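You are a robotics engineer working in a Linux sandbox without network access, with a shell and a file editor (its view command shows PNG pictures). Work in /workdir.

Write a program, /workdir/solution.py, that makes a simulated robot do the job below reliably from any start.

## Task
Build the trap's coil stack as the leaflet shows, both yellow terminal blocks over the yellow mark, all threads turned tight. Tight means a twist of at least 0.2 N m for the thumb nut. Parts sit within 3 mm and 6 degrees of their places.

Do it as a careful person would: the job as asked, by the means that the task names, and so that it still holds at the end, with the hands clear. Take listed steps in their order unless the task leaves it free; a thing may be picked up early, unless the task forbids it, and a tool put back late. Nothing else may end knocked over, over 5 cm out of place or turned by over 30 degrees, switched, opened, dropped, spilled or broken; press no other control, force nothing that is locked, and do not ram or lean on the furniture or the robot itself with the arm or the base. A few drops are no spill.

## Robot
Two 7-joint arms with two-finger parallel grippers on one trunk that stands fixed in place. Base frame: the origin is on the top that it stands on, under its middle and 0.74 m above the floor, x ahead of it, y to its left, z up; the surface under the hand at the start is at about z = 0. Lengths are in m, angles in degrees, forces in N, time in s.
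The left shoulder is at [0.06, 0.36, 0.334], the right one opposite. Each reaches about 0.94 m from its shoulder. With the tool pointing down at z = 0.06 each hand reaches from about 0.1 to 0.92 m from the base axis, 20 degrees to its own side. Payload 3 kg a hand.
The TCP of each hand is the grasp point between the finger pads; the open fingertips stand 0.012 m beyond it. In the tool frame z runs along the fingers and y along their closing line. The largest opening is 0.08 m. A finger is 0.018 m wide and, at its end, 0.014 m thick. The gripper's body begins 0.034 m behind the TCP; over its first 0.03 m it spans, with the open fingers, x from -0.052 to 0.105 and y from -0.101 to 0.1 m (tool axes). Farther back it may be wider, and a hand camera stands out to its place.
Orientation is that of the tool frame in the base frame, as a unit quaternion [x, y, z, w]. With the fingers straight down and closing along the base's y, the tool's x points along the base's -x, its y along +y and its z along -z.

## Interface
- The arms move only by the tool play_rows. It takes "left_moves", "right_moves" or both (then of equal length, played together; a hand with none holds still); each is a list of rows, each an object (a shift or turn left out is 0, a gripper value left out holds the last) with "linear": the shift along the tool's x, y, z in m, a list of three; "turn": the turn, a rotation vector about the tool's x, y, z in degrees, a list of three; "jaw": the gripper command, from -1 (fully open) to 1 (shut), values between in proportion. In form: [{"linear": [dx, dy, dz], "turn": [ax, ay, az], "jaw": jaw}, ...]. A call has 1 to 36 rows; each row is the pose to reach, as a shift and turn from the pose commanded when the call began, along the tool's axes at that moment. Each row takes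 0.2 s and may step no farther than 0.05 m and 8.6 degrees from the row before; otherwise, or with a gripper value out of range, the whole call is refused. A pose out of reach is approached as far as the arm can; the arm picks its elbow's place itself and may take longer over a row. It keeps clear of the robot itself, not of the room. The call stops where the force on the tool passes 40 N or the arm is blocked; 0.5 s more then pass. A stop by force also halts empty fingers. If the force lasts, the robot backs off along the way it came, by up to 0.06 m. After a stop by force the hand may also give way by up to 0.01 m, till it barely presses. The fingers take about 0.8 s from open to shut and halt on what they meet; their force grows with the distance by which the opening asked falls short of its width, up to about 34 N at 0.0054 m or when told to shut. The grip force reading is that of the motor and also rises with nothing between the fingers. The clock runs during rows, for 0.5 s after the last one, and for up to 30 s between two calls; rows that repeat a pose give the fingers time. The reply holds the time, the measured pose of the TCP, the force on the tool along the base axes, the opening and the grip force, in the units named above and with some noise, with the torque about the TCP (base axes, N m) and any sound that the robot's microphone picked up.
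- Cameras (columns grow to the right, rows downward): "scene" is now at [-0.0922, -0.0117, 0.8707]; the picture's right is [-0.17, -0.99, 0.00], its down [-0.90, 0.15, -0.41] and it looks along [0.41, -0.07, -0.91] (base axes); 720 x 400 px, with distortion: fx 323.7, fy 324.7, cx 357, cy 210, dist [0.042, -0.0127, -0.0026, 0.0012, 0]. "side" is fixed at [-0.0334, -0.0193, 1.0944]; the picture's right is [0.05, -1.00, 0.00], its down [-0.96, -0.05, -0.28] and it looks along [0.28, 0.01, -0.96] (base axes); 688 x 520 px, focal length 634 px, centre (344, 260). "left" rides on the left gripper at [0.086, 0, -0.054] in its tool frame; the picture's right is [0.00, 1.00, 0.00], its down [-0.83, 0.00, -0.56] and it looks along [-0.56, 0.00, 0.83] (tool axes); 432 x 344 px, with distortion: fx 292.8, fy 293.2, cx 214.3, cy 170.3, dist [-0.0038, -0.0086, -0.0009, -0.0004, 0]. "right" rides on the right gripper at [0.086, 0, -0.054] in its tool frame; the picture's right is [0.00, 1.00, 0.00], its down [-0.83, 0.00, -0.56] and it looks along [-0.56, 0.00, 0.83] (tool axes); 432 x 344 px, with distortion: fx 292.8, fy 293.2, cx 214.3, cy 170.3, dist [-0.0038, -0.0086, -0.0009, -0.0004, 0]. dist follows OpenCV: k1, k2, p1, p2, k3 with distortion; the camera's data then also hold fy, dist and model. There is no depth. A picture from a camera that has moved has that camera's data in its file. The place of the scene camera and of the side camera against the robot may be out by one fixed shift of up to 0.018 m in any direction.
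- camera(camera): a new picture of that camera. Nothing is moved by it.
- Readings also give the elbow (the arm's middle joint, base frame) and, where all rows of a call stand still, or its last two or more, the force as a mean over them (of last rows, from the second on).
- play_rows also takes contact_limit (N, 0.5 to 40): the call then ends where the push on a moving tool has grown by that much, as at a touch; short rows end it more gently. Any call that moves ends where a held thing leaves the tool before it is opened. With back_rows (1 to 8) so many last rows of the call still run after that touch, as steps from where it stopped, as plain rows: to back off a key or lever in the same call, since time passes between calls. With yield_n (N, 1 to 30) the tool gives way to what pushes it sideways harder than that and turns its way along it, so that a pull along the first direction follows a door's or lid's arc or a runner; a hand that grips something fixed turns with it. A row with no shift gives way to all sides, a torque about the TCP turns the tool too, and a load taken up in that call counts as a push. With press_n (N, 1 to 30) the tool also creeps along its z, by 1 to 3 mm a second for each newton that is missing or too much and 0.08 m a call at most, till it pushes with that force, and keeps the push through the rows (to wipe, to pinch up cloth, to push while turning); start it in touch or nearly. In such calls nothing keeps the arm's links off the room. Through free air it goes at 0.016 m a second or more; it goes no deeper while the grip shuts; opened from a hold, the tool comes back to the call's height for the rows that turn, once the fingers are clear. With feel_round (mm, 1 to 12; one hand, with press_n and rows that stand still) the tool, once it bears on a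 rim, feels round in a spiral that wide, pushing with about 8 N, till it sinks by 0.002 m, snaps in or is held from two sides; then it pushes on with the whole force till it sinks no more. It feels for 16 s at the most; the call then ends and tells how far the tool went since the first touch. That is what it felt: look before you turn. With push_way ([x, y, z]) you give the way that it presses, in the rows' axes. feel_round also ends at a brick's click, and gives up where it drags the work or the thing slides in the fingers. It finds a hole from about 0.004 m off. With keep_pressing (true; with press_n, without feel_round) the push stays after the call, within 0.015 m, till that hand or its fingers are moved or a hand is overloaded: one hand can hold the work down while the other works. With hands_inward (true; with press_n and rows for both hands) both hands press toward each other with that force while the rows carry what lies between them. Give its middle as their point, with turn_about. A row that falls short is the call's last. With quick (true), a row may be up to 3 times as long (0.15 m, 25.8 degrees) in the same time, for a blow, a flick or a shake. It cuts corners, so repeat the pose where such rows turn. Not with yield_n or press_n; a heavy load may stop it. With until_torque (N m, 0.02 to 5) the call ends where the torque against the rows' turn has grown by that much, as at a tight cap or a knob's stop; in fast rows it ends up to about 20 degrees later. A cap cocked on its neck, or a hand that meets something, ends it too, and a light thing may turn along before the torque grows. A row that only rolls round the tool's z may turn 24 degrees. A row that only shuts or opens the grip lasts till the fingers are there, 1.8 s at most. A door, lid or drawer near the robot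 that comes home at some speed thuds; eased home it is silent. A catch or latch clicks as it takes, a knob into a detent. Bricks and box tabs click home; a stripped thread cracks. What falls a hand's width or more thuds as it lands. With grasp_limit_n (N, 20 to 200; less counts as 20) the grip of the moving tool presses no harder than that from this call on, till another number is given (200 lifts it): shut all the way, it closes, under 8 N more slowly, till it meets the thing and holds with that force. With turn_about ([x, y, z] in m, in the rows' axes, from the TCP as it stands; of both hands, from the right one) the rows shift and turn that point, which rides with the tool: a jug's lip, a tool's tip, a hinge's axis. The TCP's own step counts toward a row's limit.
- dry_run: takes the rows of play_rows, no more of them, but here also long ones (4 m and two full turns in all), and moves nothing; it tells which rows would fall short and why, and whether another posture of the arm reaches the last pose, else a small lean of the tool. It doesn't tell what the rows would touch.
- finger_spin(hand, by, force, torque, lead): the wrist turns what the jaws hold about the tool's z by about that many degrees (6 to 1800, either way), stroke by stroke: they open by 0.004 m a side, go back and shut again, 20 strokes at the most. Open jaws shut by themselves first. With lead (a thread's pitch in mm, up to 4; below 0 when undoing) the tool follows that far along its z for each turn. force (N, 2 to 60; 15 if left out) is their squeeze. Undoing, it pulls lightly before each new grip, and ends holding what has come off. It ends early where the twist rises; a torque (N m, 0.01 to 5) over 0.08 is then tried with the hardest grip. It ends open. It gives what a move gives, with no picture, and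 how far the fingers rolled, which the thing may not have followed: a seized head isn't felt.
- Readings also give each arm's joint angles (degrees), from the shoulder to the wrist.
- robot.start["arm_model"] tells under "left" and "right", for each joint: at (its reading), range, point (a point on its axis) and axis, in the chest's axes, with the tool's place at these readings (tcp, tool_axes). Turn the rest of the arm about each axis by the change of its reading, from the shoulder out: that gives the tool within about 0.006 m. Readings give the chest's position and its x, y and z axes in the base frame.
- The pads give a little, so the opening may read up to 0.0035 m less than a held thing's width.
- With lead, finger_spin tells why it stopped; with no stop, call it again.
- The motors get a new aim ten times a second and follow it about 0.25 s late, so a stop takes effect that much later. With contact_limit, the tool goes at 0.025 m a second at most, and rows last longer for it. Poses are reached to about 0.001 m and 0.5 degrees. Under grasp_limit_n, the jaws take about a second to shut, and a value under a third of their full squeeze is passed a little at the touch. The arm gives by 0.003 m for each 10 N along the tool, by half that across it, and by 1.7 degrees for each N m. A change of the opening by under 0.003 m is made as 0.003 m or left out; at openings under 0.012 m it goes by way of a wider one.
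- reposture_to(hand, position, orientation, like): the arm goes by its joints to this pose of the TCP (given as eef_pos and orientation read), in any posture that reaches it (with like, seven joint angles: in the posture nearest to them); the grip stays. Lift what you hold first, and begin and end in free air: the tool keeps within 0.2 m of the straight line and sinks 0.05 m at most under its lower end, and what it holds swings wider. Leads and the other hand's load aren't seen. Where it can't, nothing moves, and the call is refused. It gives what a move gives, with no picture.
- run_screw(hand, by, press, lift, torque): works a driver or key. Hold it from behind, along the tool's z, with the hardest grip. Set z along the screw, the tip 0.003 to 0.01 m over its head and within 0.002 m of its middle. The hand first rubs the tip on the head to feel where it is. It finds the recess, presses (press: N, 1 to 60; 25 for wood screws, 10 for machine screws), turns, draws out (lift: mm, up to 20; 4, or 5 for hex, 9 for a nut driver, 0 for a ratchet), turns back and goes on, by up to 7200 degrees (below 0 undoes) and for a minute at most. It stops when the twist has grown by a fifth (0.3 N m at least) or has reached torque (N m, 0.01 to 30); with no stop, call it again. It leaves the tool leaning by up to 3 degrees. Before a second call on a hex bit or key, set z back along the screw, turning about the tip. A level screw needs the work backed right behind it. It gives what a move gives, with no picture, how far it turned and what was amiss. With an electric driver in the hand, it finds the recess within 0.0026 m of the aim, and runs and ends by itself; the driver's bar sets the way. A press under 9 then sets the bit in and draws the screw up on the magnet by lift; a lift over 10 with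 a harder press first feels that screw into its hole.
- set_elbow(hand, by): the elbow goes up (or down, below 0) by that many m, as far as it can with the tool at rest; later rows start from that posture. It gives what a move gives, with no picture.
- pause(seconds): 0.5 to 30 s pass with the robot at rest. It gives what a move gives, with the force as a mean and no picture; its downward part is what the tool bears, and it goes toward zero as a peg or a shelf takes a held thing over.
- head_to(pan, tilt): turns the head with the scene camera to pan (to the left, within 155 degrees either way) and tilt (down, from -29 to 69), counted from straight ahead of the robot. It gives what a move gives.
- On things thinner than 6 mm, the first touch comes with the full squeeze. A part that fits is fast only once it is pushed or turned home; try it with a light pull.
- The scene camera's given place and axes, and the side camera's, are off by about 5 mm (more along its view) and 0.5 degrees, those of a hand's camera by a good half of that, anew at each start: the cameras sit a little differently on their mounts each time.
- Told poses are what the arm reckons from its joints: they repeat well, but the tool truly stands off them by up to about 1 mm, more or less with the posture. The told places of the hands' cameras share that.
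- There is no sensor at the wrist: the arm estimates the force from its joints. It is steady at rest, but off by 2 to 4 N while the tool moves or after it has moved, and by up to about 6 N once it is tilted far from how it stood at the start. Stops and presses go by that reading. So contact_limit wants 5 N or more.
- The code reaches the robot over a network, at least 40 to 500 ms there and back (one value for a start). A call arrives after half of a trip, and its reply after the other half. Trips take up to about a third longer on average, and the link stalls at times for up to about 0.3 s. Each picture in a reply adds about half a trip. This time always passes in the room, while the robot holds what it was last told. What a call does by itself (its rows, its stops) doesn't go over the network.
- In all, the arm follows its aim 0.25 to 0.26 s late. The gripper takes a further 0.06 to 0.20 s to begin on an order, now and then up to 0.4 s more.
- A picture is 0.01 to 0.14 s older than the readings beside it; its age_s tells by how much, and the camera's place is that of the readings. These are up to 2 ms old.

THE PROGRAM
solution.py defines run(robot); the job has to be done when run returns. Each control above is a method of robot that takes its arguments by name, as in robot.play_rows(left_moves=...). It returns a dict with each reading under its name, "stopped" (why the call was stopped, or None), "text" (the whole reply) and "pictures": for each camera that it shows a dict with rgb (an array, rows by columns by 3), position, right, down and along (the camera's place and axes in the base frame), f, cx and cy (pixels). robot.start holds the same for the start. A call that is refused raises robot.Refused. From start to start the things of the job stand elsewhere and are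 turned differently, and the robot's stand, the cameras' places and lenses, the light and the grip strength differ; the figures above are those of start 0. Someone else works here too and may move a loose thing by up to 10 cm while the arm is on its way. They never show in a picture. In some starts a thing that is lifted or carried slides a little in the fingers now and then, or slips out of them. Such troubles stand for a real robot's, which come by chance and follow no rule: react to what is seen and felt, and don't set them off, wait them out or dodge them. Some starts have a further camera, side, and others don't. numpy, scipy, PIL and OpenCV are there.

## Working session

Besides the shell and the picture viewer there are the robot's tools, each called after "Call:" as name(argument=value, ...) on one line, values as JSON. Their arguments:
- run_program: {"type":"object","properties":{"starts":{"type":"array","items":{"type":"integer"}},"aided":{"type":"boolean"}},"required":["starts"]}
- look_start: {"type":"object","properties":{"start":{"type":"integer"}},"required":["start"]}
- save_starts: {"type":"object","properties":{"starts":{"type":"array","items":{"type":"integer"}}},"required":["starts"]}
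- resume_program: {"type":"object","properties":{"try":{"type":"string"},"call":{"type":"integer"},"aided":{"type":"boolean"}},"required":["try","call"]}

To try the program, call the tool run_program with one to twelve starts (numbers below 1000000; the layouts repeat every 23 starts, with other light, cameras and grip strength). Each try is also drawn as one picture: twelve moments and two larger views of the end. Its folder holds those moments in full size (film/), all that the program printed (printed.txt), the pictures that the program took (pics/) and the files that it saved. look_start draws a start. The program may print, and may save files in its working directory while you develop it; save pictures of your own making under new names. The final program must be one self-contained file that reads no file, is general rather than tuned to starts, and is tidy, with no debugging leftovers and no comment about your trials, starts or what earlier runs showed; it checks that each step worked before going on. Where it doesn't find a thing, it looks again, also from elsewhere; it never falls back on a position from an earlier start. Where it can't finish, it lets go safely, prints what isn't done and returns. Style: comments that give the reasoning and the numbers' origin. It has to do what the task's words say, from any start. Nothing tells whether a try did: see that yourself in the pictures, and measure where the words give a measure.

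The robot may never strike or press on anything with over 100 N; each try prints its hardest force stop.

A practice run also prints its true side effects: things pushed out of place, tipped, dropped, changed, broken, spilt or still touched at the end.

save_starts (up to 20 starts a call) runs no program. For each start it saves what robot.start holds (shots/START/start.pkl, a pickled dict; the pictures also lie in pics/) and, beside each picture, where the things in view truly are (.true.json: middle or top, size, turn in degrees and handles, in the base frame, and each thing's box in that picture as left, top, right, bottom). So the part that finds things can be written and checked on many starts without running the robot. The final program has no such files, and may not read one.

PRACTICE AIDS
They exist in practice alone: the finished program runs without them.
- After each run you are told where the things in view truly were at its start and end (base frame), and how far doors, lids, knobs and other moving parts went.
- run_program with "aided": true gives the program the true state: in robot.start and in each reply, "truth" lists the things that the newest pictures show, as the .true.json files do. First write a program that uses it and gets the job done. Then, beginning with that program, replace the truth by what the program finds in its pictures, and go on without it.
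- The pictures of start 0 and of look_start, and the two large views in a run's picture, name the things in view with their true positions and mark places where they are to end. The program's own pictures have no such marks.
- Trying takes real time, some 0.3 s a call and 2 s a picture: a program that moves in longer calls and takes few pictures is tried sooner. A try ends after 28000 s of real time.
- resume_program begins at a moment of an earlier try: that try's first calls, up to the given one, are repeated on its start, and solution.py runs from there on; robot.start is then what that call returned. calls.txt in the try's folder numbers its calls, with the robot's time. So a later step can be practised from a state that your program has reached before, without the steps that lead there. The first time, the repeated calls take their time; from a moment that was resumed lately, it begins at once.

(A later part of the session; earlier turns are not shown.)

Call:
run_program(starts=[0,1,2,3,4,8,16,19])

```text
start 0: the program ran to its end; ended at 191 s after 99 calls; force stops 1, the hardest at 40 N; side effects: none; picture: runs/013_start0/film.png
truly, at the start (base frame, m): red coil middle [0.19, 0.079, 0.011], turned 177.0 degrees; blue coil middle [0.46, -0.211, 0.011], turned -102.0 degrees; cell cradle middle [0.396, 0.139, 0.008], turned -87.0 degrees; glass cell middle [0.329, 0.37, 0.011], turned 140.0 degrees; clamp plate middle [0.18, -0.159, 0.01], turned -74.0 degrees; spacer sleeve middle [0.113, 0.217, 0.014], turned 60.0 degrees; spacer sleeve middle [0.184, 0.161, 0.014], turned -23.0 degrees; spacer sleeve middle [0.452, 0.248, 0.014], turned -130.0 degrees; spacer sleeve middle [0.247, 0.258, 0.014], turned -50.0 degrees;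 thumb nut middle [0.361, -0.48, 0.008], turned -22.0 degrees; thumb nut middle [0.318, -0.237, 0.008], turned 8.0 degrees; thumb nut middle [0.503, -0.369, 0.008], turned -6.0 degrees; thumb nut middle [0.372, -0.331, 0.008], turned 15.0 degrees; leaflet middle [0.661, -0.055, 0.133], turned -89.0 degrees
truly, at the end (base frame, m): red coil middle [0.351, -0.05, 0.025], turned -90.0 degrees; blue coil middle [0.46, -0.211, 0.011], turned -102.0 degrees; cell cradle middle [0.351, -0.05, 0.044], turned -90.0 degrees; glass cell middle [0.329, 0.37, 0.011], turned 140.0 degrees; clamp plate middle [0.18, -0.159, 0.01], turned -74.0 degrees; spacer sleeve middle [0.113, 0.217, 0.014], turned 60.0 degrees; spacer sleeve middle [0.184, 0.161, 0.014], turned -23.0 degrees; spacer sleeve middle [0.452, 0.248, 0.014], turned -130.0 degrees; spacer sleeve middle [0.247, 0.258, 0.014], turned -50.0 degrees; thumb nut middle [0.361, -0.48, 0.008], turned -22.0 degrees; thumb nut middle [0.318, -0.237, 0.008], turned 8.0 degrees; thumb nut middle [0.503, -0.369, 0.008], turned -6.0 degrees; thumb nut middle [0.372, -0.331, 0.008], turned 15.0 degrees
Trying again: the glass cell is not where it was.
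Trying again: the glass cell is not where it was.
Trying again: the glass cell is not where it was.
Trying again: the glass cell is not where it was.
Trying again: the glass cell is not where it was.
Trying again: the glass cell is not where it was.
Trying again: the glass cell is not where it was.
Trying again: the glass cell is not where it was.
Trying again: the glass cell is not where it was.
Trying again: the glass cell is not where it was.
Trying again: the glass cell is not where it was.
Trying again: the glass cell is not where it was.
Giving up: the glass cell could not be put on.
Not put on: glass cell, spacer sleeve, spacer sleeve, spacer sleeve, spacer sleeve, blue coil, clamp plate, thumb nut, thumb nut, thumb nut, thumb nut.
end t=191 real=290

start 1: the program ran to its end; ended at 135 s after 63 calls; force stops 0; side effects: none; picture: runs/013_start1/film.png
truly, at the start (base frame, m): red coil middle [0.378, 0.259, 0.011], turned -27.0 degrees; blue coil middle [0.502, -0.258, 0.011], turned 85.0 degrees; cell cradle middle [0.151, 0.054, 0.008], turned -107.0 degrees; glass cell middle [0.49, 0.412, 0.011], turned -120.0 degrees; clamp plate middle [0.17, -0.167, 0.01], turned 20.0 degrees; spacer sleeve middle [0.507, 0.17, 0.014], turned -79.0 degrees; spacer sleeve middle [0.275, 0.322, 0.014], turned 120.0 degrees; spacer sleeve middle [0.298, 0.389, 0.014], turned -172.0 degrees; spacer sleeve middle [0.359, 0.486, 0.014], turned -129.0 degrees; thumb nut middle [0.299, -0.074, 0.008], turned 156.0 degrees; thumb nut middle [0.342, -0.307, 0.008], turned 14.0 degrees; thumb nut middle [0.172, -0.343, 0.008], turned 174.0 degrees; thumb nut middle [0.384, -0.378, 0.008], turned -140.0 degrees; leaflet middle [0.644, 0.046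, 0.133], turned -94.0 degrees; ruler middle [0.7, 0.5, 0.002], turned -86.0 degrees
truly, at the end (base frame, m): red coil middle [0.35, 0.05, 0.025], turned -90.0 degrees; blue coil middle [0.502, -0.258, 0.011], turned 85.0 degrees; cell cradle middle [0.35, 0.05, 0.044], turned -90.0 degrees; glass cell middle [0.49, 0.412, 0.011], turned -120.0 degrees; clamp plate middle [0.17, -0.167, 0.01], turned 20.0 degrees; spacer sleeve middle [0.507, 0.17, 0.014], turned -79.0 degrees; spacer sleeve middle [0.275, 0.322, 0.014], turned 120.0 degrees; spacer sleeve middle [0.298, 0.389, 0.014], turned -172.0 degrees; spacer sleeve middle [0.359, 0.486, 0.014], turned -129.0 degrees; thumb nut middle [0.299, -0.074, 0.008], turned 156.0 degrees; thumb nut middle [0.342, -0.307, 0.008], turned 14.0 degrees; thumb nut middle [0.172, -0.343, 0.008], turned 174.0 degrees; thumb nut middle [0.384, -0.378, 0.008], turned -140.0 degrees
Trying again: neither arm can reach the glass cell.
Trying again: neither arm can reach the glass cell.
Trying again: neither arm can reach the glass cell.
Trying again: neither arm can reach the glass cell.
Trying again: neither arm can reach the glass cell.
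Trying again: neither arm can reach the glass cell.
Trying again: neither arm can reach the glass cell.
Trying again: neither arm can reach the glass cell.
Trying again: neither arm can reach the glass cell.
Trying again: neither arm can reach the glass cell.
Trying again: neither arm can reach the glass cell.
Trying again: neither arm can reach the glass cell.
Giving up: the glass cell could not be put on.
Not put on: glass cell, spacer sleeve, spacer sleeve, spacer sleeve, spacer sleeve, blue coil, clamp plate, thumb nut, thumb nut, thumb nut, thumb nut.
end t=93 real=224

start 2: the program ran to its end; ended at 115 s after 49 calls; force stops 0; side effects: none; picture: runs/013_start2/film.png
truly, at the start (base frame, m): red coil middle [0.149, 0.107, 0.011], turned 170.0 degrees; blue coil middle [0.459, -0.137, 0.011], turned -17.0 degrees; cell cradle middle [0.397, 0.385, 0.008], turned -78.0 degrees; glass cell middle [0.466, 0.556, 0.011], turned -150.0 degrees; clamp plate middle [0.289, -0.078, 0.01], turned -84.0 degrees; spacer sleeve middle [0.243, 0.45, 0.014], turned 143.0 degrees; spacer sleeve middle [0.287, 0.284, 0.014], turned -151.0 degrees; spacer sleeve middle [0.547, 0.56, 0.014], turned 125.0 degrees; thumb nut middle [0.404, -0.249, 0.008], turned 171.0 degrees; thumb nut middle [0.155, -0.06, 0.008], turned 131.0 degrees; thumb nut middle [0.212, -0.196, 0.008], turned 166.0 degrees; thumb nut middle [0.269, 0.025, 0.008], turned 136.0 degrees; leaflet middle [0.664, 0.149, 0.133], turned -90.0 degrees
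truly, at the end (base frame, m): red coil middle [0.232, 0.145, 0.02], turned 26.0 degrees; blue coil middle [0.459, -0.137, 0.011], turned -17.0 degrees; cell cradle middle [0.397, 0.385, 0.008], turned -78.0 degrees; glass cell middle [0.466, 0.556, 0.011], turned -150.0 degrees; clamp plate middle [0.289, -0.078, 0.01], turned -84.0 degrees; spacer sleeve middle [0.243, 0.45, 0.014], turned 143.0 degrees; spacer sleeve middle [0.287, 0.284, 0.014], turned -151.0 degrees; spacer sleeve middle [0.547, 0.56, 0.014], turned 125.0 degrees; thumb nut middle [0.404, -0.249, 0.008], turned 171.0 degrees; thumb nut middle [0.155, -0.06, 0.008], turned 131.0 degrees; thumb nut middle [0.212, -0.196, 0.008], turned 166.0 degrees; thumb nut middle [0.269, 0.025, 0.008], turned 136.0 degrees
Trying again: the red coil slipped out of the fingers.
Trying again: neither arm can reach the red coil.
Trying again: neither arm can reach the red coil.
Trying again: neither arm can reach the red coil.
Trying again: neither arm can reach the red coil.
Trying again: neither arm can reach the red coil.
Trying again: neither arm can reach the red coil.
Trying again: neither arm can reach the red coil.
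Trying again: neither arm can reach the red coil.
Trying again: neither arm can reach the red coil.
Trying again: neither arm can reach the red coil.
Trying again: neither arm can reach the red coil.
Giving up: the red coil could not be put on.
Not put on: red coil, cell cradle, glass cell, spacer sleeve, spacer sleeve, spacer sleeve, spacer sleeve, blue coil, clamp plate, thumb nut, thumb nut, thumb nut, thumb nut.
end t=115 real=183

start 3: the program ran to its end; ended at 294 s after 140 calls; force stops 0; side effects: none; picture: runs/013_start3/film.png
truly, at the start (base frame, m): red coil middle [0.22, 0.214, 0.011], turned 135.0 degrees; blue coil middle [0.373, -0.353, 0.011], turned -23.0 degrees; cell cradle middle [0.43, 0.123, 0.008], turned 98.0 degrees; glass cell middle [0.068, 0.222, 0.011], turned 153.0 degrees; clamp plate middle [0.209, -0.295, 0.01], turned 72.0 degrees; spacer sleeve middle [0.341, 0.275, 0.014], turned 153.0 degrees; spacer sleeve middle [0.288, 0.077, 0.014], turned -115.0 degrees; spacer sleeve middle [0.147, -0.07, 0.014], turned 102.0 degrees; spacer sleeve middle [0.213, 0.078, 0.014], turned -124.0 degrees; thumb nut middle [0.493, -0.406, 0.008], turned 37.0 degrees; thumb nut middle [0.202, -0.511, 0.008], turned 61.0 degrees; thumb nut middle [0.266, -0.457, 0.008], turned -122.0 degrees; thumb nut middle [0.432, -0.233, 0.008], turned 157.0 degrees; leaflet middle [0.61, -0.107, 0.133], turned -88.0 degrees; ruler middle [0.65, 0.35, 0.002], turned -86.0 degrees
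truly, at the end (base frame, m): red coil middle [0.3, -0.1, 0.025], turned -90.0 degrees; blue coil middle [0.373, -0.353, 0.011], turned -23.0 degrees; cell cradle middle [0.339, 0.017, 0.018], turned 93.0 degrees; glass cell middle [0.068, 0.222, 0.011], turned 153.0 degrees; clamp plate middle [0.209, -0.295, 0.01], turned 72.0 degrees; spacer sleeve middle [0.341, 0.275, 0.014], turned 153.0 degrees; spacer sleeve middle [0.279, 0.083, 0.014], turned -115.0 degrees; spacer sleeve middle [0.147, -0.07, 0.014], turned 102.0 degrees; spacer sleeve middle [0.213, 0.078, 0.014], turned -124.0 degrees; thumb nut middle [0.493, -0.406, 0.008], turned 37.0 degrees; thumb nut middle [0.202, -0.511, 0.008], turned 61.0 degrees; thumb nut middle [0.266, -0.457, 0.008], turned -122.0 degrees; thumb nut middle [0.432, -0.233, 0.008], turned 157.0 degrees
Trying again: the red coil cannot go on as it is held.
Trying again: the cell cradle slipped out of the fingers.
Trying again: the cell cradle slipped out of the fingers.
Trying again: the cell cradle is not where it was.
Trying again: the cell cradle is not where it was.
Trying again: the fingers met something over the cell cradle.
Trying again: the cell cradle is not where it was.
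Trying again: the fingers met something over the cell cradle.
Trying again: the cell cradle is not where it was.
Trying again: the cell cradle is not where it was.
Trying again: the cell cradle is not where it was.
Trying again: the cell cradle is not where it was.
Trying again: the cell cradle is not where it was.
Giving up: the cell cradle could not be put on.
Not put on: cell cradle, glass cell, spacer sleeve, spacer sleeve, spacer sleeve, spacer sleeve, blue coil, clamp plate, thumb nut, thumb nut, thumb nut, thumb nut.
end t=294 real=397

start 4: the program ran to its end; ended at 967 s after 320 calls; force stops 0; side effects: none; picture: runs/013_start4/film.png
truly, at the start (base frame, m): red coil middle [0.141, -0.054, 0.011], turned -81.0 degrees; blue coil middle [0.422, -0.293, 0.011], turned -166.0 degrees; cell cradle middle [0.431, 0.172, 0.008], turned -171.0 degrees; glass cell middle [0.558, 0.279, 0.011], turned -158.0 degrees; clamp plate middle [0.529, -0.484, 0.01], turned -137.0 degrees; spacer sleeve middle [0.417, 0.084, 0.014], turned 32.0 degrees; spacer sleeve middle [0.369, 0.36, 0.014], turned 127.0 degrees; spacer sleeve middle [0.228, 0.366, 0.014], turned -21.0 degrees; spacer sleeve middle [0.291, 0.091, 0.014], turned -21.0 degrees; thumb nut middle [0.245, -0.211, 0.008], turned 1.0 degrees; thumb nut middle [0.282, -0.453, 0.008], turned -83.0 degrees; thumb nut middle [0.295, -0.199, 0.008], turned 153.0 degrees; leaflet middle [0.64, -0.106, 0.133], turned -88.0 degrees; tape measure middle [0.69, -0.58, 0.033], turned -70.0 degrees; ruler middle [0.7, 0.4, 0.002], turned -86.0 degrees
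truly, at the end (base frame, m): red coil middle [0.351, -0.05, 0.025], turned -90.0 degrees; blue coil middle [0.351, -0.05, 0.08], turned -90.0 degrees; cell cradle middle [0.35, -0.051, 0.044], turned -90.0 degrees; glass cell middle [0.35, -0.051, 0.052], turned 90.0 degrees; clamp plate middle [0.351, -0.049, 0.1], turned -90.0 degrees; spacer sleeve middle [0.386, -0.096, 0.055], turned 46.0 degrees; spacer sleeve middle [0.315, -0.003, 0.055], turned 112.0 degrees; spacer sleeve middle [0.315, -0.097, 0.055], turned 53.0 degrees; spacer sleeve middle [0.386, -0.002, 0.055], turned -38.0 degrees; thumb nut middle [0.386, -0.097, 0.103], turned -38.0 degrees; thumb nut middle [0.386, -0.003, 0.103], turned -123.0 degrees; thumb nut middle [0.314, -0.003, 0.103], turned 143.0 degrees
Trying again: the thumb nut needs another grip.
Trying again: the thumb nut is not where it was.
Trying again: the thumb nut is not where it was.
Trying again: the thumb nut is not where it was.
Trying again: the thumb nut is not where it was.
Trying again: the thumb nut is not where it was.
Trying again: the thumb nut is not where it was.
Trying again: the thumb nut is not where it was.
Trying again: the thumb nut is not where it was.
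Trying again: the thumb nut is not where it was.
Trying again: the thumb nut is not where it was.
Trying again: the thumb nut is not where it was.
Trying again: the thumb nut is not where it was.
Giving up: the thumb nut could not be put on.
Not put on: thumb nut.
end t=967 real=1478

start 8: the program ran to its end; ended at 366 s after 182 calls; force stops 0; side effects: none; picture: runs/013_start8/film.png
truly, at the start (base frame, m): red coil middle [0.184, -0.227, 0.011], turned -60.0 degrees; blue coil middle [0.391, -0.459, 0.011], turned 22.0 degrees; cell cradle middle [0.154, -0.017, 0.008], turned -179.0 degrees; glass cell middle [0.214, 0.309, 0.011], turned -25.0 degrees; clamp plate middle [0.204, -0.457, 0.01], turned 131.0 degrees; spacer sleeve middle [0.289, 0.299, 0.014], turned -10.0 degrees; spacer sleeve middle [0.454, -0.047, 0.014], turned -125.0 degrees; spacer sleeve middle [0.367, -0.007, 0.014], turned 107.0 degrees; spacer sleeve middle [0.278, -0.032, 0.014], turned 57.0 degrees; thumb nut middle [0.506, -0.417, 0.008], turned -109.0 degrees; thumb nut middle [0.179, -0.613, 0.008], turned 111.0 degrees; thumb nut middle [0.27, -0.625, 0.008], turned -61.0 degrees; thumb nut middle [0.323, -0.313, 0.008], turned 164.0 degrees; leaflet middle [0.646, -0.116, 0.133], turned -94.0 degrees
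truly, at the end (base frame, m): red coil middle [0.351, -0.15, 0.025], turned -90.0 degrees; blue coil middle [0.391, -0.459, 0.011], turned 22.0 degrees; cell cradle middle [0.35, -0.149, 0.044], turned -90.0 degrees; glass cell middle [0.351, -0.15, 0.052], turned -90.0 degrees; clamp plate middle [0.204, -0.457, 0.01], turned 131.0 degrees; spacer sleeve middle [0.289, 0.299, 0.014], turned -10.0 degrees; spacer sleeve middle [0.387, -0.103, 0.055], turned -143.0 degrees; spacer sleeve middle [0.386, -0.196, 0.055], turned 124.0 degrees; spacer sleeve middle [0.314, -0.102, 0.055], turned 72.0 degrees; thumb nut middle [0.506, -0.417, 0.008], turned -109.0 degrees; thumb nut middle [0.179, -0.613, 0.008], turned 111.0 degrees; thumb nut middle [0.27, -0.625, 0.008], turned -61.0 degrees; thumb nut middle [0.323, -0.313, 0.008], turned 164.0 degrees
Trying again: the spacer sleeve is not where it was.
Trying again: the spacer sleeve is not where it was.
Trying again: the spacer sleeve is not where it was.
Trying again: the spacer sleeve is not where it was.
Trying again: the spacer sleeve is not where it was.
Trying again: the spacer sleeve is not where it was.
Trying again: the spacer sleeve is not where it was.
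Trying again: the spacer sleeve is not where it was.
Trying again: the spacer sleeve is not where it was.
Trying again: the spacer sleeve is not where it was.
Trying again: the spacer sleeve is not where it was.
Trying again: the spacer sleeve is not where it was.
Trying again: the spacer sleeve is not where it was.
Giving up: the spacer sleeve could not be put on.
Not put on: spacer sleeve, blue coil, clamp plate, thumb nut, thumb nut, thumb nut, thumb nut.
end t=366 real=501

start 16: the program ran to its end; ended at 362 s after 196 calls; force stops 0; side effects: none; picture: runs/013_start16/film.png
truly, at the start (base frame, m): red coil middle [0.132, -0.164, 0.011], turned 138.0 degrees; blue coil middle [0.196, -0.464, 0.011], turned -33.0 degrees; cell cradle middle [0.413, 0.04, 0.008], turned 127.0 degrees; glass cell middle [0.165, 0.257, 0.011], turned -20.0 degrees; clamp plate middle [0.459, -0.566, 0.01], turned 146.0 degrees; spacer sleeve middle [0.486, 0.27, 0.014], turned -132.0 degrees; spacer sleeve middle [0.241, 0.362, 0.014], turned 56.0 degrees; spacer sleeve middle [0.278, 0.04, 0.014], turned 83.0 degrees; spacer sleeve middle [0.207, -0.007, 0.014], turned -132.0 degrees; thumb nut middle [0.284, -0.289, 0.008], turned -68.0 degrees; thumb nut middle [0.225, -0.586, 0.008], turned 44.0 degrees; thumb nut middle [0.482, -0.419, 0.008], turned 80.0 degrees; thumb nut middle [0.334, -0.349, 0.008], turned -128.0 degrees; leaflet middle [0.61, -0.092, 0.133], turned -91.0 degrees; ruler middle [0.7, 0.3, 0.002], turned -86.0 degrees
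truly, at the end (base frame, m): red coil middle [0.349, -0.15, 0.025], turned -90.0 degrees; blue coil middle [0.196, -0.464, 0.011], turned -33.0 degrees; cell cradle middle [0.35, -0.149, 0.044], turned 90.0 degrees; glass cell middle [0.35, -0.149, 0.052], turned -90.0 degrees; clamp plate middle [0.459, -0.566, 0.01], turned 146.0 degrees; spacer sleeve middle [0.386, -0.197, 0.055], turned -148.0 degrees; spacer sleeve middle [0.386, -0.103, 0.055], turned 57.0 degrees; spacer sleeve middle [0.314, -0.103, 0.055], turned 52.0 degrees; spacer sleeve middle [0.207, -0.007, 0.014], turned -132.0 degrees; thumb nut middle [0.284, -0.289, 0.008], turned -68.0 degrees; thumb nut middle [0.225, -0.586, 0.008], turned 44.0 degrees; thumb nut middle [0.482, -0.419, 0.008], turned 80.0 degrees; thumb nut middle [0.334, -0.349, 0.008], turned -128.0 degrees
Trying again: the spacer sleeve is not where it was.
Trying again: the spacer sleeve is not where it was.
Trying again: the spacer sleeve is not where it was.
Trying again: the right arm fell short of its aim.
Trying again: no way was found for the right arm.
Trying again: the spacer sleeve is not where it was.
Trying again: the spacer sleeve is not where it was.
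Trying again: the spacer sleeve is not where it was.
Trying again: the spacer sleeve is not where it was.
Trying again: the spacer sleeve is not where it was.
Trying again: the spacer sleeve is not where it was.
Trying again: the spacer sleeve is not where it was.
Trying again: the spacer sleeve is not where it was.
Trying again: the spacer sleeve is not where it was.
Trying again: the spacer sleeve is not where it was.
Trying again: the spacer sleeve is not where it was.
Trying again: the spacer sleeve is not where it was.
Giving up: the spacer sleeve could not be put on.
Not put on: spacer sleeve, blue coil, clamp plate, thumb nut, thumb nut, thumb nut, thumb nut.
end t=362 real=512

start 19: the program ran to its end; ended at 314 s after 204 calls; force stops 0; side effects: none; picture: runs/013_start19/film.png
truly, at the start (base frame, m): red coil middle [0.116, 0.176, 0.011], turned -7.0 degrees; blue coil middle [0.351, -0.205, 0.011], turned -108.0 degrees; cell cradle middle [0.416, 0.174, 0.008], turned -97.0 degrees; glass cell middle [0.381, 0.304, 0.011], turned -46.0 degrees; clamp plate middle [0.138, -0.062, 0.01], turned -104.0 degrees; spacer sleeve middle [0.26, 0.234, 0.014], turned 18.0 degrees; spacer sleeve middle [0.292, 0.305, 0.014], turned -74.0 degrees; spacer sleeve middle [0.222, 0.467, 0.014], turned -39.0 degrees; spacer sleeve middle [0.333, 0.161, 0.014], turned -85.0 degrees; thumb nut middle [0.014, -0.103, 0.008], turned -81.0 degrees; thumb nut middle [0.4, -0.33, 0.008], turned -160.0 degrees; thumb nut middle [0.23, -0.398, 0.008], turned 58.0 degrees; thumb nut middle [0.486, -0.292, 0.008], turned 179.0 degrees; leaflet middle [0.597, -0.016, 0.133], turned -91.0 degrees; ruler middle [0.65, 0.45, 0.002], turned -86.0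 degrees
truly, at the end (base frame, m): red coil middle [0.3, 0.0, 0.025], turned -90.0 degrees; blue coil middle [0.351, -0.205, 0.011], turned -108.0 degrees; cell cradle middle [0.3, 0.001, 0.044], turned -90.0 degrees; glass cell middle [0.3, 0.001, 0.052], turned -89.0 degrees; clamp plate middle [0.138, -0.062, 0.01], turned -104.0 degrees; spacer sleeve middle [0.336, -0.047, 0.055], turned -38.0 degrees; spacer sleeve middle [0.292, 0.305, 0.014], turned -74.0 degrees; spacer sleeve middle [0.336, 0.047, 0.055], turned -42.0 degrees; spacer sleeve middle [0.264, 0.047, 0.055], turned -113.0 degrees; thumb nut middle [0.014, -0.103, 0.008], turned -81.0 degrees; thumb nut middle [0.4, -0.33, 0.008], turned -160.0 degrees; thumb nut middle [0.23, -0.398, 0.008], turned 58.0 degrees; thumb nut middle [0.486, -0.292, 0.008], turned 179.0 degrees
Trying again: no way was found for the right arm.
Trying again: the jaws shut to 4 mm, which is not a cell cradle.
Trying again: the cell cradle slipped out of the fingers.
Trying again: the spacer sleeve is not where it was.
Trying again: the spacer sleeve is not where it was.
Trying again: no way was found for the left arm.
Trying again: no way was found for the left arm.
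Trying again: the spacer sleeve is not where it was.
Trying again: the spacer sleeve is not where it was.
Trying again: neither arm can reach the spacer sleeve.
Trying again: the spacer sleeve is not where it was.
Trying again: neither arm can reach the spacer sleeve.
Trying again: the spacer sleeve is not where it was.
Trying again: the spacer sleeve is not where it was.
Trying again: neither arm can reach the spacer sleeve.
Trying again: the spacer sleeve is not where it was.
Trying again: neither arm can reach the spacer sleeve.
Trying again: the spacer sleeve is not where it was.
Trying again: neither arm can reach the spacer sleeve.
Giving up: the spacer sleeve could not be put on.
Not put on: spacer sleeve, blue coil, clamp plate, thumb nut, thumb nut, thumb nut, thumb nut.
end t=314 real=467
```

```bash
cd /workdir && lg() { cut -c1-${4:-170} runs/$1/log.txt | sed -n "$2,$3p"; }; grep -n "force on the tool\|passed\|40" runs/013_start0/log.txt | grep -i "stop\|row" | head -5; echo; grep -n -m3 -B8 -A12 "PRINT" runs/013_start0/log.txt | cut -c1-190 | head -60
```

```text
84:[  78.6|   111] #29 play_r r {'contact_limit': 12} p=[350.2 -50.3  36.4] F=[0.1, -0.4, -2.1] gap=73.9/34.7   row 18: the force on the tool passed its limit at 40 N (the readings are from after the stop)

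113-[ 109.4|   161] #50 camera right
114-[ 109.4|   161]   refine check_base [ 0.12  0.17  0.13  0.   -0.   -0.04] share 0.93
115-[ 109.4|   161]   refine sits [ 0.16 -0.51  0.14 -0.21 -0.03  0.03] share 0.77
116-[ 109.4|   161]   choose_pick (0.1s) right glass cell at [326.97 368.04] tilt 0 cost 1.29
117-[ 111.0|   162] #51 play_r r  p=[349.9 -49.8 145.9] F=[1.7, 0.1, 1.9] gap=37.0/0.1   
118-[ 114.6|   166] #52 repost r  p=[326.9 367.5  93.8] F=[1.2, 0.5, 0.9] gap=37.0/0.0 dq=1.4 q=[ 57.  62.  21.  60. -21.  62. -62.]  
119-[ 114.6|   167] #53 camera right
120-[ 114.6|   170]   note (3.0s) 
121:[ 114.6|   170] PRINT Trying again: the glass cell is not where it was.
122-[ 117.6|   172] #54 repost r  p=[373.3 341.4 213.8] F=[1.2, 0.0, 0.4] gap=37.0/0.1 dq=0.6 q=[ 56.  50.  16.  62. -13.  70. -78.]  
123-[ 117.6|   174] #55 camera right
124-[ 117.6|   176]   note (2.2s) cell 332.1,366.9,142 m0.45; sleeve 112.2,215.9,0 m0.43; sleeve 245.9,257.4,0 m0.43; sleeve 72.1,276.6,-0 m0.24
125-[ 117.6|   176]   choose_pick (0.2s) right glass cell at [332.08 366.86] tilt 0 cost 1.24
126-[ 120.8|   179] #56 repost r  p=[331.9 367.5  95.3] F=[1.9, 0.7, 1.7] gap=37.0/0.1 dq=0.6 q=[ 60.  61.  16.  60. -16.  61. -66.]  
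127-[ 120.8|   180] #57 camera right
128-[ 120.8|   181]   note (1.1s) 
129:[ 120.8|   181] PRINT Trying again: the glass cell is not where it was.
130-[ 123.7|   183] #58 repost r  p=[377.8 340.6 213.2] F=[1.2, 0.4, 0.9] gap=37.0/0.1 dq=0.5 q=[ 55.  50.  18.  61. -14.  70. -78.]  
131-[ 123.7|   184] #59 camera right
132-[ 123.7|   186]   note (1.7s) cell 332.1,366.7,142 m0.47; sleeve 112.1,215.6,0 m0.46; sleeve 245.8,257.2,0 m0.44
133-[ 123.7|   186]   choose_pick (0.1s) right glass cell at [332.06 366.65] tilt 0 cost 1.21
134-[ 127.0|   189] #60 repost r  p=[331.7 366.3  94.3] F=[2.1, -0.6, 1.6] gap=37.0/0.0 dq=0.4 q=[ 60.  61.  15.  60. -15.  61. -66.]  
135-[ 127.0|   190] #61 camera right
136-[ 127.0|   191]   note (1.1s) 
137:[ 127.0|   191] PRINT Trying again: the glass cell is not where it was.
138-[ 129.9|   193] #62 repost r  p=[378.6 339.9 213.4] F=[1.1, -0.5, 1.1] gap=37.0/0.0 dq=0.8 q=[ 55.  50.  18.  61. -14.  70. -78.]  
139-[ 129.9|   194] #63 camera right
140-[ 129.9|   196]   note (1.5s) sleeve 111.9,215.6,0 m0.52; cell 327.4,369.1,141 m0.47; sleeve 245.5,256.9,0 m0.45
141-[ 129.9|   196]   choose_pick (0.1s) right glass cell at [327.41 369.11] tilt 0 cost 1.24
142-[ 133.1|   198] #64 repost r  p=[327.5 369.1  95.4] F=[2.0, 0.8, 1.7] gap=37.0/0.1 dq=0.3 q=[ 59.  62.  19.  60. -19.  62. -63.]  
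143-[ 133.1|   200] #65 camera right
144-[ 133.1|   201]   note (1.2s) 
145-[ 133.1|   201] PRINT Trying again: the glass cell is not where it was.
146-[ 136.0|   203] #66 repost r  p=[373.5 342.2 213.7] F=[1.6, -1.9, 1.1] gap=37.0/0.1 dq=0.8 q=[ 56.  50.  16.  61. -13.  70. -78.]  
147-[ 136.0|   204] #67 camera right
148-[ 136.0|   206]   note (2.1s) cell 332.1,367.0,142 m0.44; sleeve 245.6,257.2,0 m0.44; sleeve 112.0,215.8,-0 m0.43
149-[ 136.0|   207]   choose_pick (0.1s) right glass cell at [332.07 366.98] tilt 0 cost 1.24
```

```bash
cd /workdir && for s in 1 2; do echo == $s; grep -n -m2 -B7 -A5 "PRINT" runs/013_start$s/log.txt | cut -c1-250; done; grep "note" runs/013_start1/log.txt | head -1
```

```text
== 1
65-[  82.2|   113] #46 play_r r {'contact_limit': 7} p=[350.5  49.3 118.9] F=[-0.1, -1.5, 1.3] gap=30.8/25.7   
66-[  85.7|   118] #47 play_r r {'contact_limit': 12} p=[350.4  49.3  54.1] F=[-4.6, -2.5, 10.2] gap=31.0/26.1   
67-[  87.1|   122] #48 play_r r  p=[350.4  49.2  54. ] F=[-1.5, -2.3, 2.0] gap=45.8/0.0   
68-[  88.5|   123] #49 play_r r  p=[349.4  48.6 145.2] F=[-2.3, -1.2, -2.1] gap=45.8/0.0   
69-[  88.5|   124] #50 camera right
70-[  88.5|   124]   refine check_base [ 0.09  0.07  0.55 -0.   -0.   -0.11] share 0.89
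71-[  88.5|   124]   refine sits [-0.15 -0.21  0.58 -0.04  0.11 -0.15] share 0.82
72:[  88.5|   124] PRINT Trying again: neither arm can reach the glass cell.
73-[  90.0|   125] #51 play_r r  p=[349.2  49.1 158.1] F=[-1.8, -1.9, 0.7] gap=45.8/0.1   
74-[  92.6|   127] #52 repost r  p=[ 366.2 -360.3  642.1] F=[-1.3, -2.0, 2.4] gap=45.8/0.1 dq=0.8 q=[  0. -35.   0. 105.   0. 110. -45.]  
75-[  92.6|   130] #53 camera scene
76-[  92.6|   133]   note (3.7s) clamp 170.5,-165.1,20 m0.62; blue 498.8,-255.1,84 m0.59; cell 487.4,406.8,60 m0.63; sleeve 275.3,320.2,-0 m0.58; sleeve 298.3,385.4,-0 m0.56; nut 172.4,-340.4,0 m0.50; sleeve 505.7,168.7,0 m0.46; nut 340.5,-304.4,0 m0
77:[  92.6|   134] PRINT Trying again: neither arm can reach the glass cell.
78-[  92.6|   138] #54 camera scene
79-[  92.6|   142]   note (4.6s) blue 498.9,-255.2,84 m0.61; clamp 170.3,-164.9,20 m0.60; cell 487.5,407.2,61 m0.63; sleeve 358.8,482.0,-0 m0.62; sleeve 275.2,319.9,0 m0.57; sleeve 297.4,385.4,-0 m0.55; nut 172.4,-340.4,0 m0.52; nut 381.9,-374.8,0 m0
80-[  92.6|   143] PRINT Trying again: neither arm can reach the glass cell.
81-[  92.6|   147] #55 camera scene
82-[  92.6|   152]   note (4.7s) blue 498.9,-255.3,84 m0.61; clamp 170.2,-165.1,20 m0.57; sleeve 358.6,482.0,0 m0.62; cell 487.4,407.1,61 m0.60; sleeve 275.2,319.9,0 m0.57; sleeve 297.8,385.5,0 m0.53; nut 172.4,-340.4,0 m0.50; nut 381.9,-374.8,0 m0.4
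== 2
27-[  56.2|    79] #21 play_r r {'grasp_limit_n': 200} p=[148.8 107.   18.5] F=[0.7, -4.5, 3.5] gap=73.7/24.7   
28-[  56.2|    80] #22 camera right
29-[  57.9|    82] #23 play_r r  p=[148.  107.   88.6] F=[0.0, -1.8, -3.3] gap=73.7/24.8   
30-[  57.9|    82]   choose_entry (0.0s) cost 2.82 turn 0 drop 0.0
31-[  57.9|    82]   route (0.0s) 3 postures
32-[  61.6|    88] #24 repost r  p=[227.9 149.7 162.6] F=[1.1, -0.3, -3.5] gap=73.7/24.7 dq=3.5 q=[ 51.  15.  22. 126. -13.  45. -35.]  
33-[  63.1|    90] #25 repost r  p=[239.2 151.1 162.1] F=[-0.6, -2.4, -0.3] gap=33.1/0.2 dq=85.5 q=[ 59.  21.   2. 119.  -1.  39.  61.]  stopped: the held thing left the tool heard: thud
34:[  63.1|    90] PRINT Trying again: the red coil slipped out of the fingers.
35-[  64.9|    92] #26 repost r  p=[265.8 105.  213.9] F=[0.6, -0.9, 1.0] gap=0.0/18.3 dq=7.5 q=[ 50.   3.  16. 134.  -1.  43. -53.]  
36-[  64.9|    93] #27 camera right
37-[  64.9|    95]   note (2.0s) red 228.6,148.8,27 m0.39; sleeve 242.1,449.2,0 m0.63; sleeve 286.1,283.8,-0 m0.62
38:[  64.9|    96] PRINT Trying again: neither arm can reach the red coil.
39-[  69.3|    99] #28 play_r r  p=[265.6 105.3 213.7] F=[0.5, -1.0, 1.0] gap=14.8/0.1   
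40-[  70.5|   101] #29 repost r  p=[265.6 105.3 213.7] F=[0.7, -0.9, 1.0] gap=14.8/0.1 dq=7.4 q=[ 50.   3.  16. 134.  -1.  43. -53.]  
41-[  70.5|   102] #30 camera right
42-[  70.5|   104]   note (1.9s) red 228.6,148.8,27 m0.39; sleeve 286.1,283.9,-0 m0.64
43-[  70.5|   105] PRINT Trying again: neither arm can reach the red coil.
[  35.8|    48]   note (5.5s) cradle 152.6,53.8,73 m0.82; blue 498.7,-255.2,84 m0.61; red 377.1,255.9,-27 m0.60; clamp 170.2,-165.1,20 m0.59; cell 487.2,407.1,61 m0.63; sleeve 298.0,385.5,-0 m0.59; sleeve 275.2,320.1,0 m0.58; nut 172.4,-340.4,0 m0.51; sleeve 505.6,168.5,0 m0.47; nut 381.9,-374.8,-0 m0.46; nut 340.5,-304.3,0 m0.44; nut 297.8,-73.8,0 m0.31; sleeve(L) 359.9,487.0,31 m0.26
```

```bash
cd /workdir && for s in 3 19; do echo == $s; grep -n -B9 "PRINT.*slipped" runs/013_start$s/log.txt | cut -c1-200 | grep -v "route\|choose"; done; echo; sed -n 22,34p runs/013_start0/log.txt | cut -c1-160; sed -n 76,90p runs/013_start0/log.txt | cut -c1-160; grep -h " grip " runs/013*/log.txt | cut -c1-120
```

```text
== 3
67-[ 108.5|   152] #48 play_r r  p=[300.  -99.4 145.8] F=[1.7, -0.4, -0.7] gap=46.1/0.1   
68-[ 111.9|   156] #49 repost r  p=[426.5 121.1  87.8] F=[0.8, 0.4, 2.4] gap=46.1/0.1 dq=2.6 q=[ 54.  30.  -2. 115.   1.  35. -47.]  
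69-[ 111.9|   157] #50 camera right
70-[ 111.9|   159]   note (1.9s) cradle 429.5,123.2,98 m0.66
71-[ 114.9|   161] #51 play_r r  p=[429.9 123.5  54. ] F=[1.7, -1.0, 1.0] gap=46.1/0.1   
72-[ 117.3|   164] #52 play_r r {'contact_limit': 7} p=[429.6 123.4  18.1] F=[0.9, 0.2, 2.2] gap=46.1/0.1   
73-[ 119.4|   167] #53 play_r r {'grasp_limit_n': 200} p=[429.6 123.3  18.2] F=[1.1, -0.1, 2.2] gap=31.0/37.9   
74-[ 119.4|   168] #54 camera right
75-[ 121.5|   170] #55 play_r r  p=[429.1 122.1  88.3] F=[1.2, 0.8, 0.2] gap=0.0/30.1   row 3: the held thing left the tool
76:[ 121.5|   170] PRINT Trying again: the cell cradle slipped out of the fingers.
--
84-[ 129.8|   183] #61 camera right
85-[ 129.8|   184]   note (1.1s) cradle 427.1,123.1,99 m0.61
86-[ 132.6|   187] #62 play_r r  p=[427.7 123.   54. ] F=[0.6, 0.1, 1.5] gap=46.1/0.1   
87-[ 135.1|   189] #63 play_r r {'contact_limit': 7} p=[427.  123.6  18.5] F=[1.1, 0.4, 3.4] gap=46.1/0.0   
88-[ 137.1|   192] #64 play_r r {'grasp_limit_n': 200} p=[427.1 123.5  18.6] F=[1.2, 0.7, 3.6] gap=31.0/37.9   
89-[ 137.1|   193] #65 camera right
90-[ 139.1|   195] #66 play_r r  p=[426.9 122.9  88.2] F=[1.7, -0.2, -1.2] gap=31.0/38.2   
92-[ 141.2|   198] #67 repost r  p=[334.9  -8.4 154.2] F=[0.8, 1.4, 1.4] gap=0.0/29.1 dq=16.1 q=[ 20. -12.  30. 164.  14.  27. -53.]  stopped: the held thing left the tool
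93:[ 141.2|   198] PRINT Trying again: the cell cradle slipped out of the fingers.
== 19
71-[  90.0|   126]   note (1.4s) cradle 428.5,168.6,84 m0.54; sleeve 288.7,307.0,0 m0.69; sleeve 331.9,161.9,-0 m0.49
72-[  92.5|   128] #47 play_r r  p=[427.8 168.7  52.6] F=[-0.5, -0.9, 0.3] gap=45.5/0.1   
73-[  94.7|   131] #48 play_r r {'contact_limit': 7} p=[428.7 168.6  18.5] F=[-1.3, -0.7, 1.6] gap=45.5/0.0   
74-[  95.9|   132] #49 play_r r {'grasp_limit_n': 200} p=[428.8 168.5  18.6] F=[-1.3, -0.7, 1.5] gap=31.0/22.7   
75-[  95.9|   133] #50 camera right
76-[  97.3|   135] #51 play_r r  p=[428.3 168.   88.2] F=[0.2, -1.8, -0.5] gap=31.0/22.5   
79-[  98.9|   138] #52 repost r  p=[428.  168.6 168.6] F=[0.9, -0.2, 0.2] gap=0.0/17.1 dq=0.1 q=[ 37.  29.  20. 105. -13.  48. -20.]  stopped: the held thing left the tool heard: thud
80:[  98.9|   138] PRINT Trying again: the cell cradle slipped out of the fingers.

[  53.2|    64] #17 repost r  p=[189.6  77.8  88.3] F=[1.6, 1.6, 1.2] gap=79.9/0.0 dq=1.7 q=[ 49.  14.  22. 145. -14.  22.  -3.]  
[  53.2|    66] #18 camera right
[  53.2|    67]   note (1.4s) red 189.9,78.8,177 m0.47; sleeve 112.8,217.9,0 m0.59; sleeve 184.1,161.9,-0 m0.59; sleeve(L) 245.2,251.6,79 m0.26
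[  56.0|    69] #19 play_r r  p=[189.6  79.2  53.6] F=[1.2, 0.5, 1.5] gap=79.9/0.1   
[  58.4|    71] #20 play_r r {'contact_limit': 7} p=[190.1  79.   18.2] F=[1.8, -0.1, 1.9] gap=79.9/0.1   
[  60.1|    74] #21 play_r r {'grasp_limit_n': 200} p=[190.2  79.   18.4] F=[1.4, -0.2, 0.9] gap=73.9/32.9   
[  60.1|    75] #22 camera right
[  61.8|    77] #23 play_r r  p=[189.4  78.3  88. ] F=[2.0, -0.4, -2.2] gap=73.9/34.2   
[  61.8|    77]   choose_entry (0.0s) cost 2.52 turn 0 drop 0.0
[  61.8|    77]   route (0.0s) 3 postures
[  63.1|    80] #24 repost r  p=[189.7  77.2 167.2] F=[1.5, -0.3, -2.6] gap=73.9/34.2 dq=0.5 q=[ 47.   1.  27. 145.  -1.  34. -12.]  
[  66.9|    85] #25 repost r  p=[350.4 -50.1 146.2] F=[2.0, 0.3, -4.7] gap=73.6/33.6 dq=24.0 q=[   9.   -1.   39.  152.    1.   29. -134.]  
[  66.9|    87] #26 camera right
[  66.9|    93]   refine <genexpr> [-0.38 -0.03  0.4   0.47 -1.1  -0.1 ] share 0.31
[  66.9|    93]   refine <genexpr> [ 0.75 -0.29 -0.71 -0.05  0.85  0.43] share 0.27
[  66.9|    93]   refine <genexpr> [ 0.39  0.17 -0.54 -0.02  0.18 -0.46] share 0.26
[  66.9|    93]   refine <genexpr> [ 1.04  0.11 -0.96 -0.03 -0.02 -0.61] share 0.22
[  66.9|    93]   grip red coil [-0.25 -0.22  1.73 -0.1  -1.79  1.06] share~0.55
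[  66.9|    93]   refine check_base [ 0.4  -0.15 -0.11  0.    0.   -0.04] share 0.98
[  72.6|   101] #27 play_r r  p=[349.9 -50.8 133.2] F=[1.2, 1.4, -2.8] gap=73.9/33.8   
[  74.0|   104] #28 play_r r {'contact_limit': 7} p=[349.6 -50.4 121.5] F=[-0.7, 0.6, -3.2] gap=73.9/34.1   
[  78.6|   111] #29 play_r r {'contact_limit': 12} p=[350.2 -50.3  36.4] F=[0.1, -0.4, -2.1] gap=73.9/34.7   row 18: the force on the tool passed its limit at 4
[  79.6|   114] #30 play_r r {'contact_limit': 12} p=[350.2 -49.8  36.3] F=[-5.4, -3.0, 17.6] gap=73.9/33.9   
[  81.2|   116] #31 play_r r  p=[350.  -50.1  36.2] F=[1.0, 0.1, 1.4] gap=79.9/0.0   
[  82.9|   118] #32 play_r r  p=[349.2 -50.5 148.4] F=[1.5, 0.5, 1.9] gap=79.9/0.0   
[  82.9|   119] #33 camera right
[  82.9|   119]   refine check_base [ 0.58 -0.07  0.14 -0.   -0.   -0.  ] share 0.83
[  82.9|   120]   refine sits [ 0.05  0.48 -0.06 -0.04  0.06 -0.06] share 0.84
[  66.9|    93]   grip red coil [-0.25 -0.22  1.73 -0.1  -1.79  1.06] share~0.55
[  99.6|   144]   grip cell cradle [ 0.17  0.01 -0.48 -0.13 -0.03 -0.22] share~0.65
[  55.9|    74]   grip red coil [-0.15 -0.21 -0.92 -0.03  0.2  -0.11] share~0.73
[  79.9|   110]   grip cell cradle [ 0.03 -0.03 -1.27  0.16  0.33 -0.11] share~0.69
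[  71.5|    96]   grip red coil [-1.88  0.94 -0.13 -0.06 -0.21  0.02] share~0.66
[ 100.5|   138]   grip cell cradle [ 0.16  0.78  0.18 -0.18  0.4   0.12] share~0.65
[ 133.4|   187]   grip glass cell [ 0.46  0.18 -0.6   0.18  0.42  0.02] share~0.84
[ 170.8|   248]   grip spacer sleeve [-0.06  0.13 -1.68 -0.06 -0.11  0.  ] share~0.72
[ 230.3|   326]   grip spacer sleeve [ 0.04  0.29 -1.19 -0.19  0.12 -0.  ] share~0.62
[ 263.5|   371]   grip spacer sleeve [ 0.01 -0.15 -0.41  0.13 -0.03 -0.  ] share~0.66
[  66.3|    91]   grip red coil [-0.03 -0.03 -1.07 -0.24 -0.18  0.05] share~0.67
[ 116.8|   169]   grip cell cradle [-0.74 -0.42 -0.85  0.12  0.15 -0.26] share~0.64
[ 140.2|   205]   grip glass cell [ 0.09 -0.04 -0.15  0.1   1.44  0.03] share~0.66
[ 165.2|   249]   grip spacer sleeve [-0.03  0.01 -1.74  0.01  0.04 -0.  ] share~0.58
[ 230.1|   343]   grip spacer sleeve [-0.01  0.16 -1.03 -0.05  0.05 -0.  ] share~0.71
[ 256.7|   380]   grip spacer sleeve [-0.03  0.01 -0.83 -0.07 -0.04  0.  ] share~0.69
[  66.2|    89]   grip red coil [ 0.72  0.2  -1.43  0.    0.23 -0.58] share~0.62
[  94.6|   133]   grip red coil [-0.01  0.38 -1.07  0.24 -0.26  0.17] share~0.62
[  63.1|    89]   grip red coil [-0.35 -0.54 -0.88  0.33  0.05  0.09] share~0.69
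[  89.7|   130]   grip cell cradle [ 0.69  0.31 -0.47 -0.03  0.27  0.03] share~0.66
[ 112.8|   169]   grip glass cell [ 1.03 -0.17  0.19 -0.04  1.28  0.2 ] share~0.80
[ 134.9|   205]   grip spacer sleeve [ 0.   -0.26 -0.76  0.01  0.08  0.  ] share~0.71
[ 156.5|   238]   grip spacer sleeve [-0.01 -0.18 -0.81 -0.02 -0.03 -0.  ] share~0.64
[ 185.1|   276]   grip spacer sleeve [-0.01  0.52 -0.21 -0.25  0.09  0.  ] share~0.74
[ 211.2|   315]   grip spacer sleeve [-0.08  0.1  -1.24 -0.13 -0.42  0.17] share~0.74
[ 236.7|   351]   grip blue coil [-0.19  0.38 -0.89  0.02 -0.39  0.14] share~0.71
[ 257.9|   389]   grip clamp plate [-0.06  0.5  -0.36 -0.18  0.36 -0.02] share~0.68
[ 282.5|   427]   grip thumb nut [-0.03 -0.68 -0.63  0.03 -0.09  0.  ] share~0.84
[ 462.2|   733]   grip thumb nut [ 0.02 -0.15 -0.31 -0.01  0.12 -0.  ] share~0.87
[ 656.8|  1033]   grip thumb nut [-0.03  0.6  -1.   -0.05  0.21 -0.  ] share~0.88
[  76.0|    97]   grip red coil [-0.38 -0.01 -0.57 -0.02 -0.02 -0.05] share~0.69
[ 108.2|   144]   grip cell cradle [-0.06  0.45 -0.63 -0.14  0.17 -0.  ] share~0.66
[ 144.3|   200]   grip glass cell [-0.26  0.4   0.04  0.1   1.15  0.12] share~0.71
[ 190.4|   265]   grip spacer sleeve [-0.02  0.2  -0.45 -0.18  0.05  0.  ] share~0.66
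[ 216.0|   303]   grip spacer sleeve [-0.04  0.11 -1.52 -0.06 -0.09  0.  ] share~0.68
[ 241.8|   337]   grip spacer sleeve [-0.03  0.31 -0.53 -0.26 -0.02  0.  ] share~0.71
```

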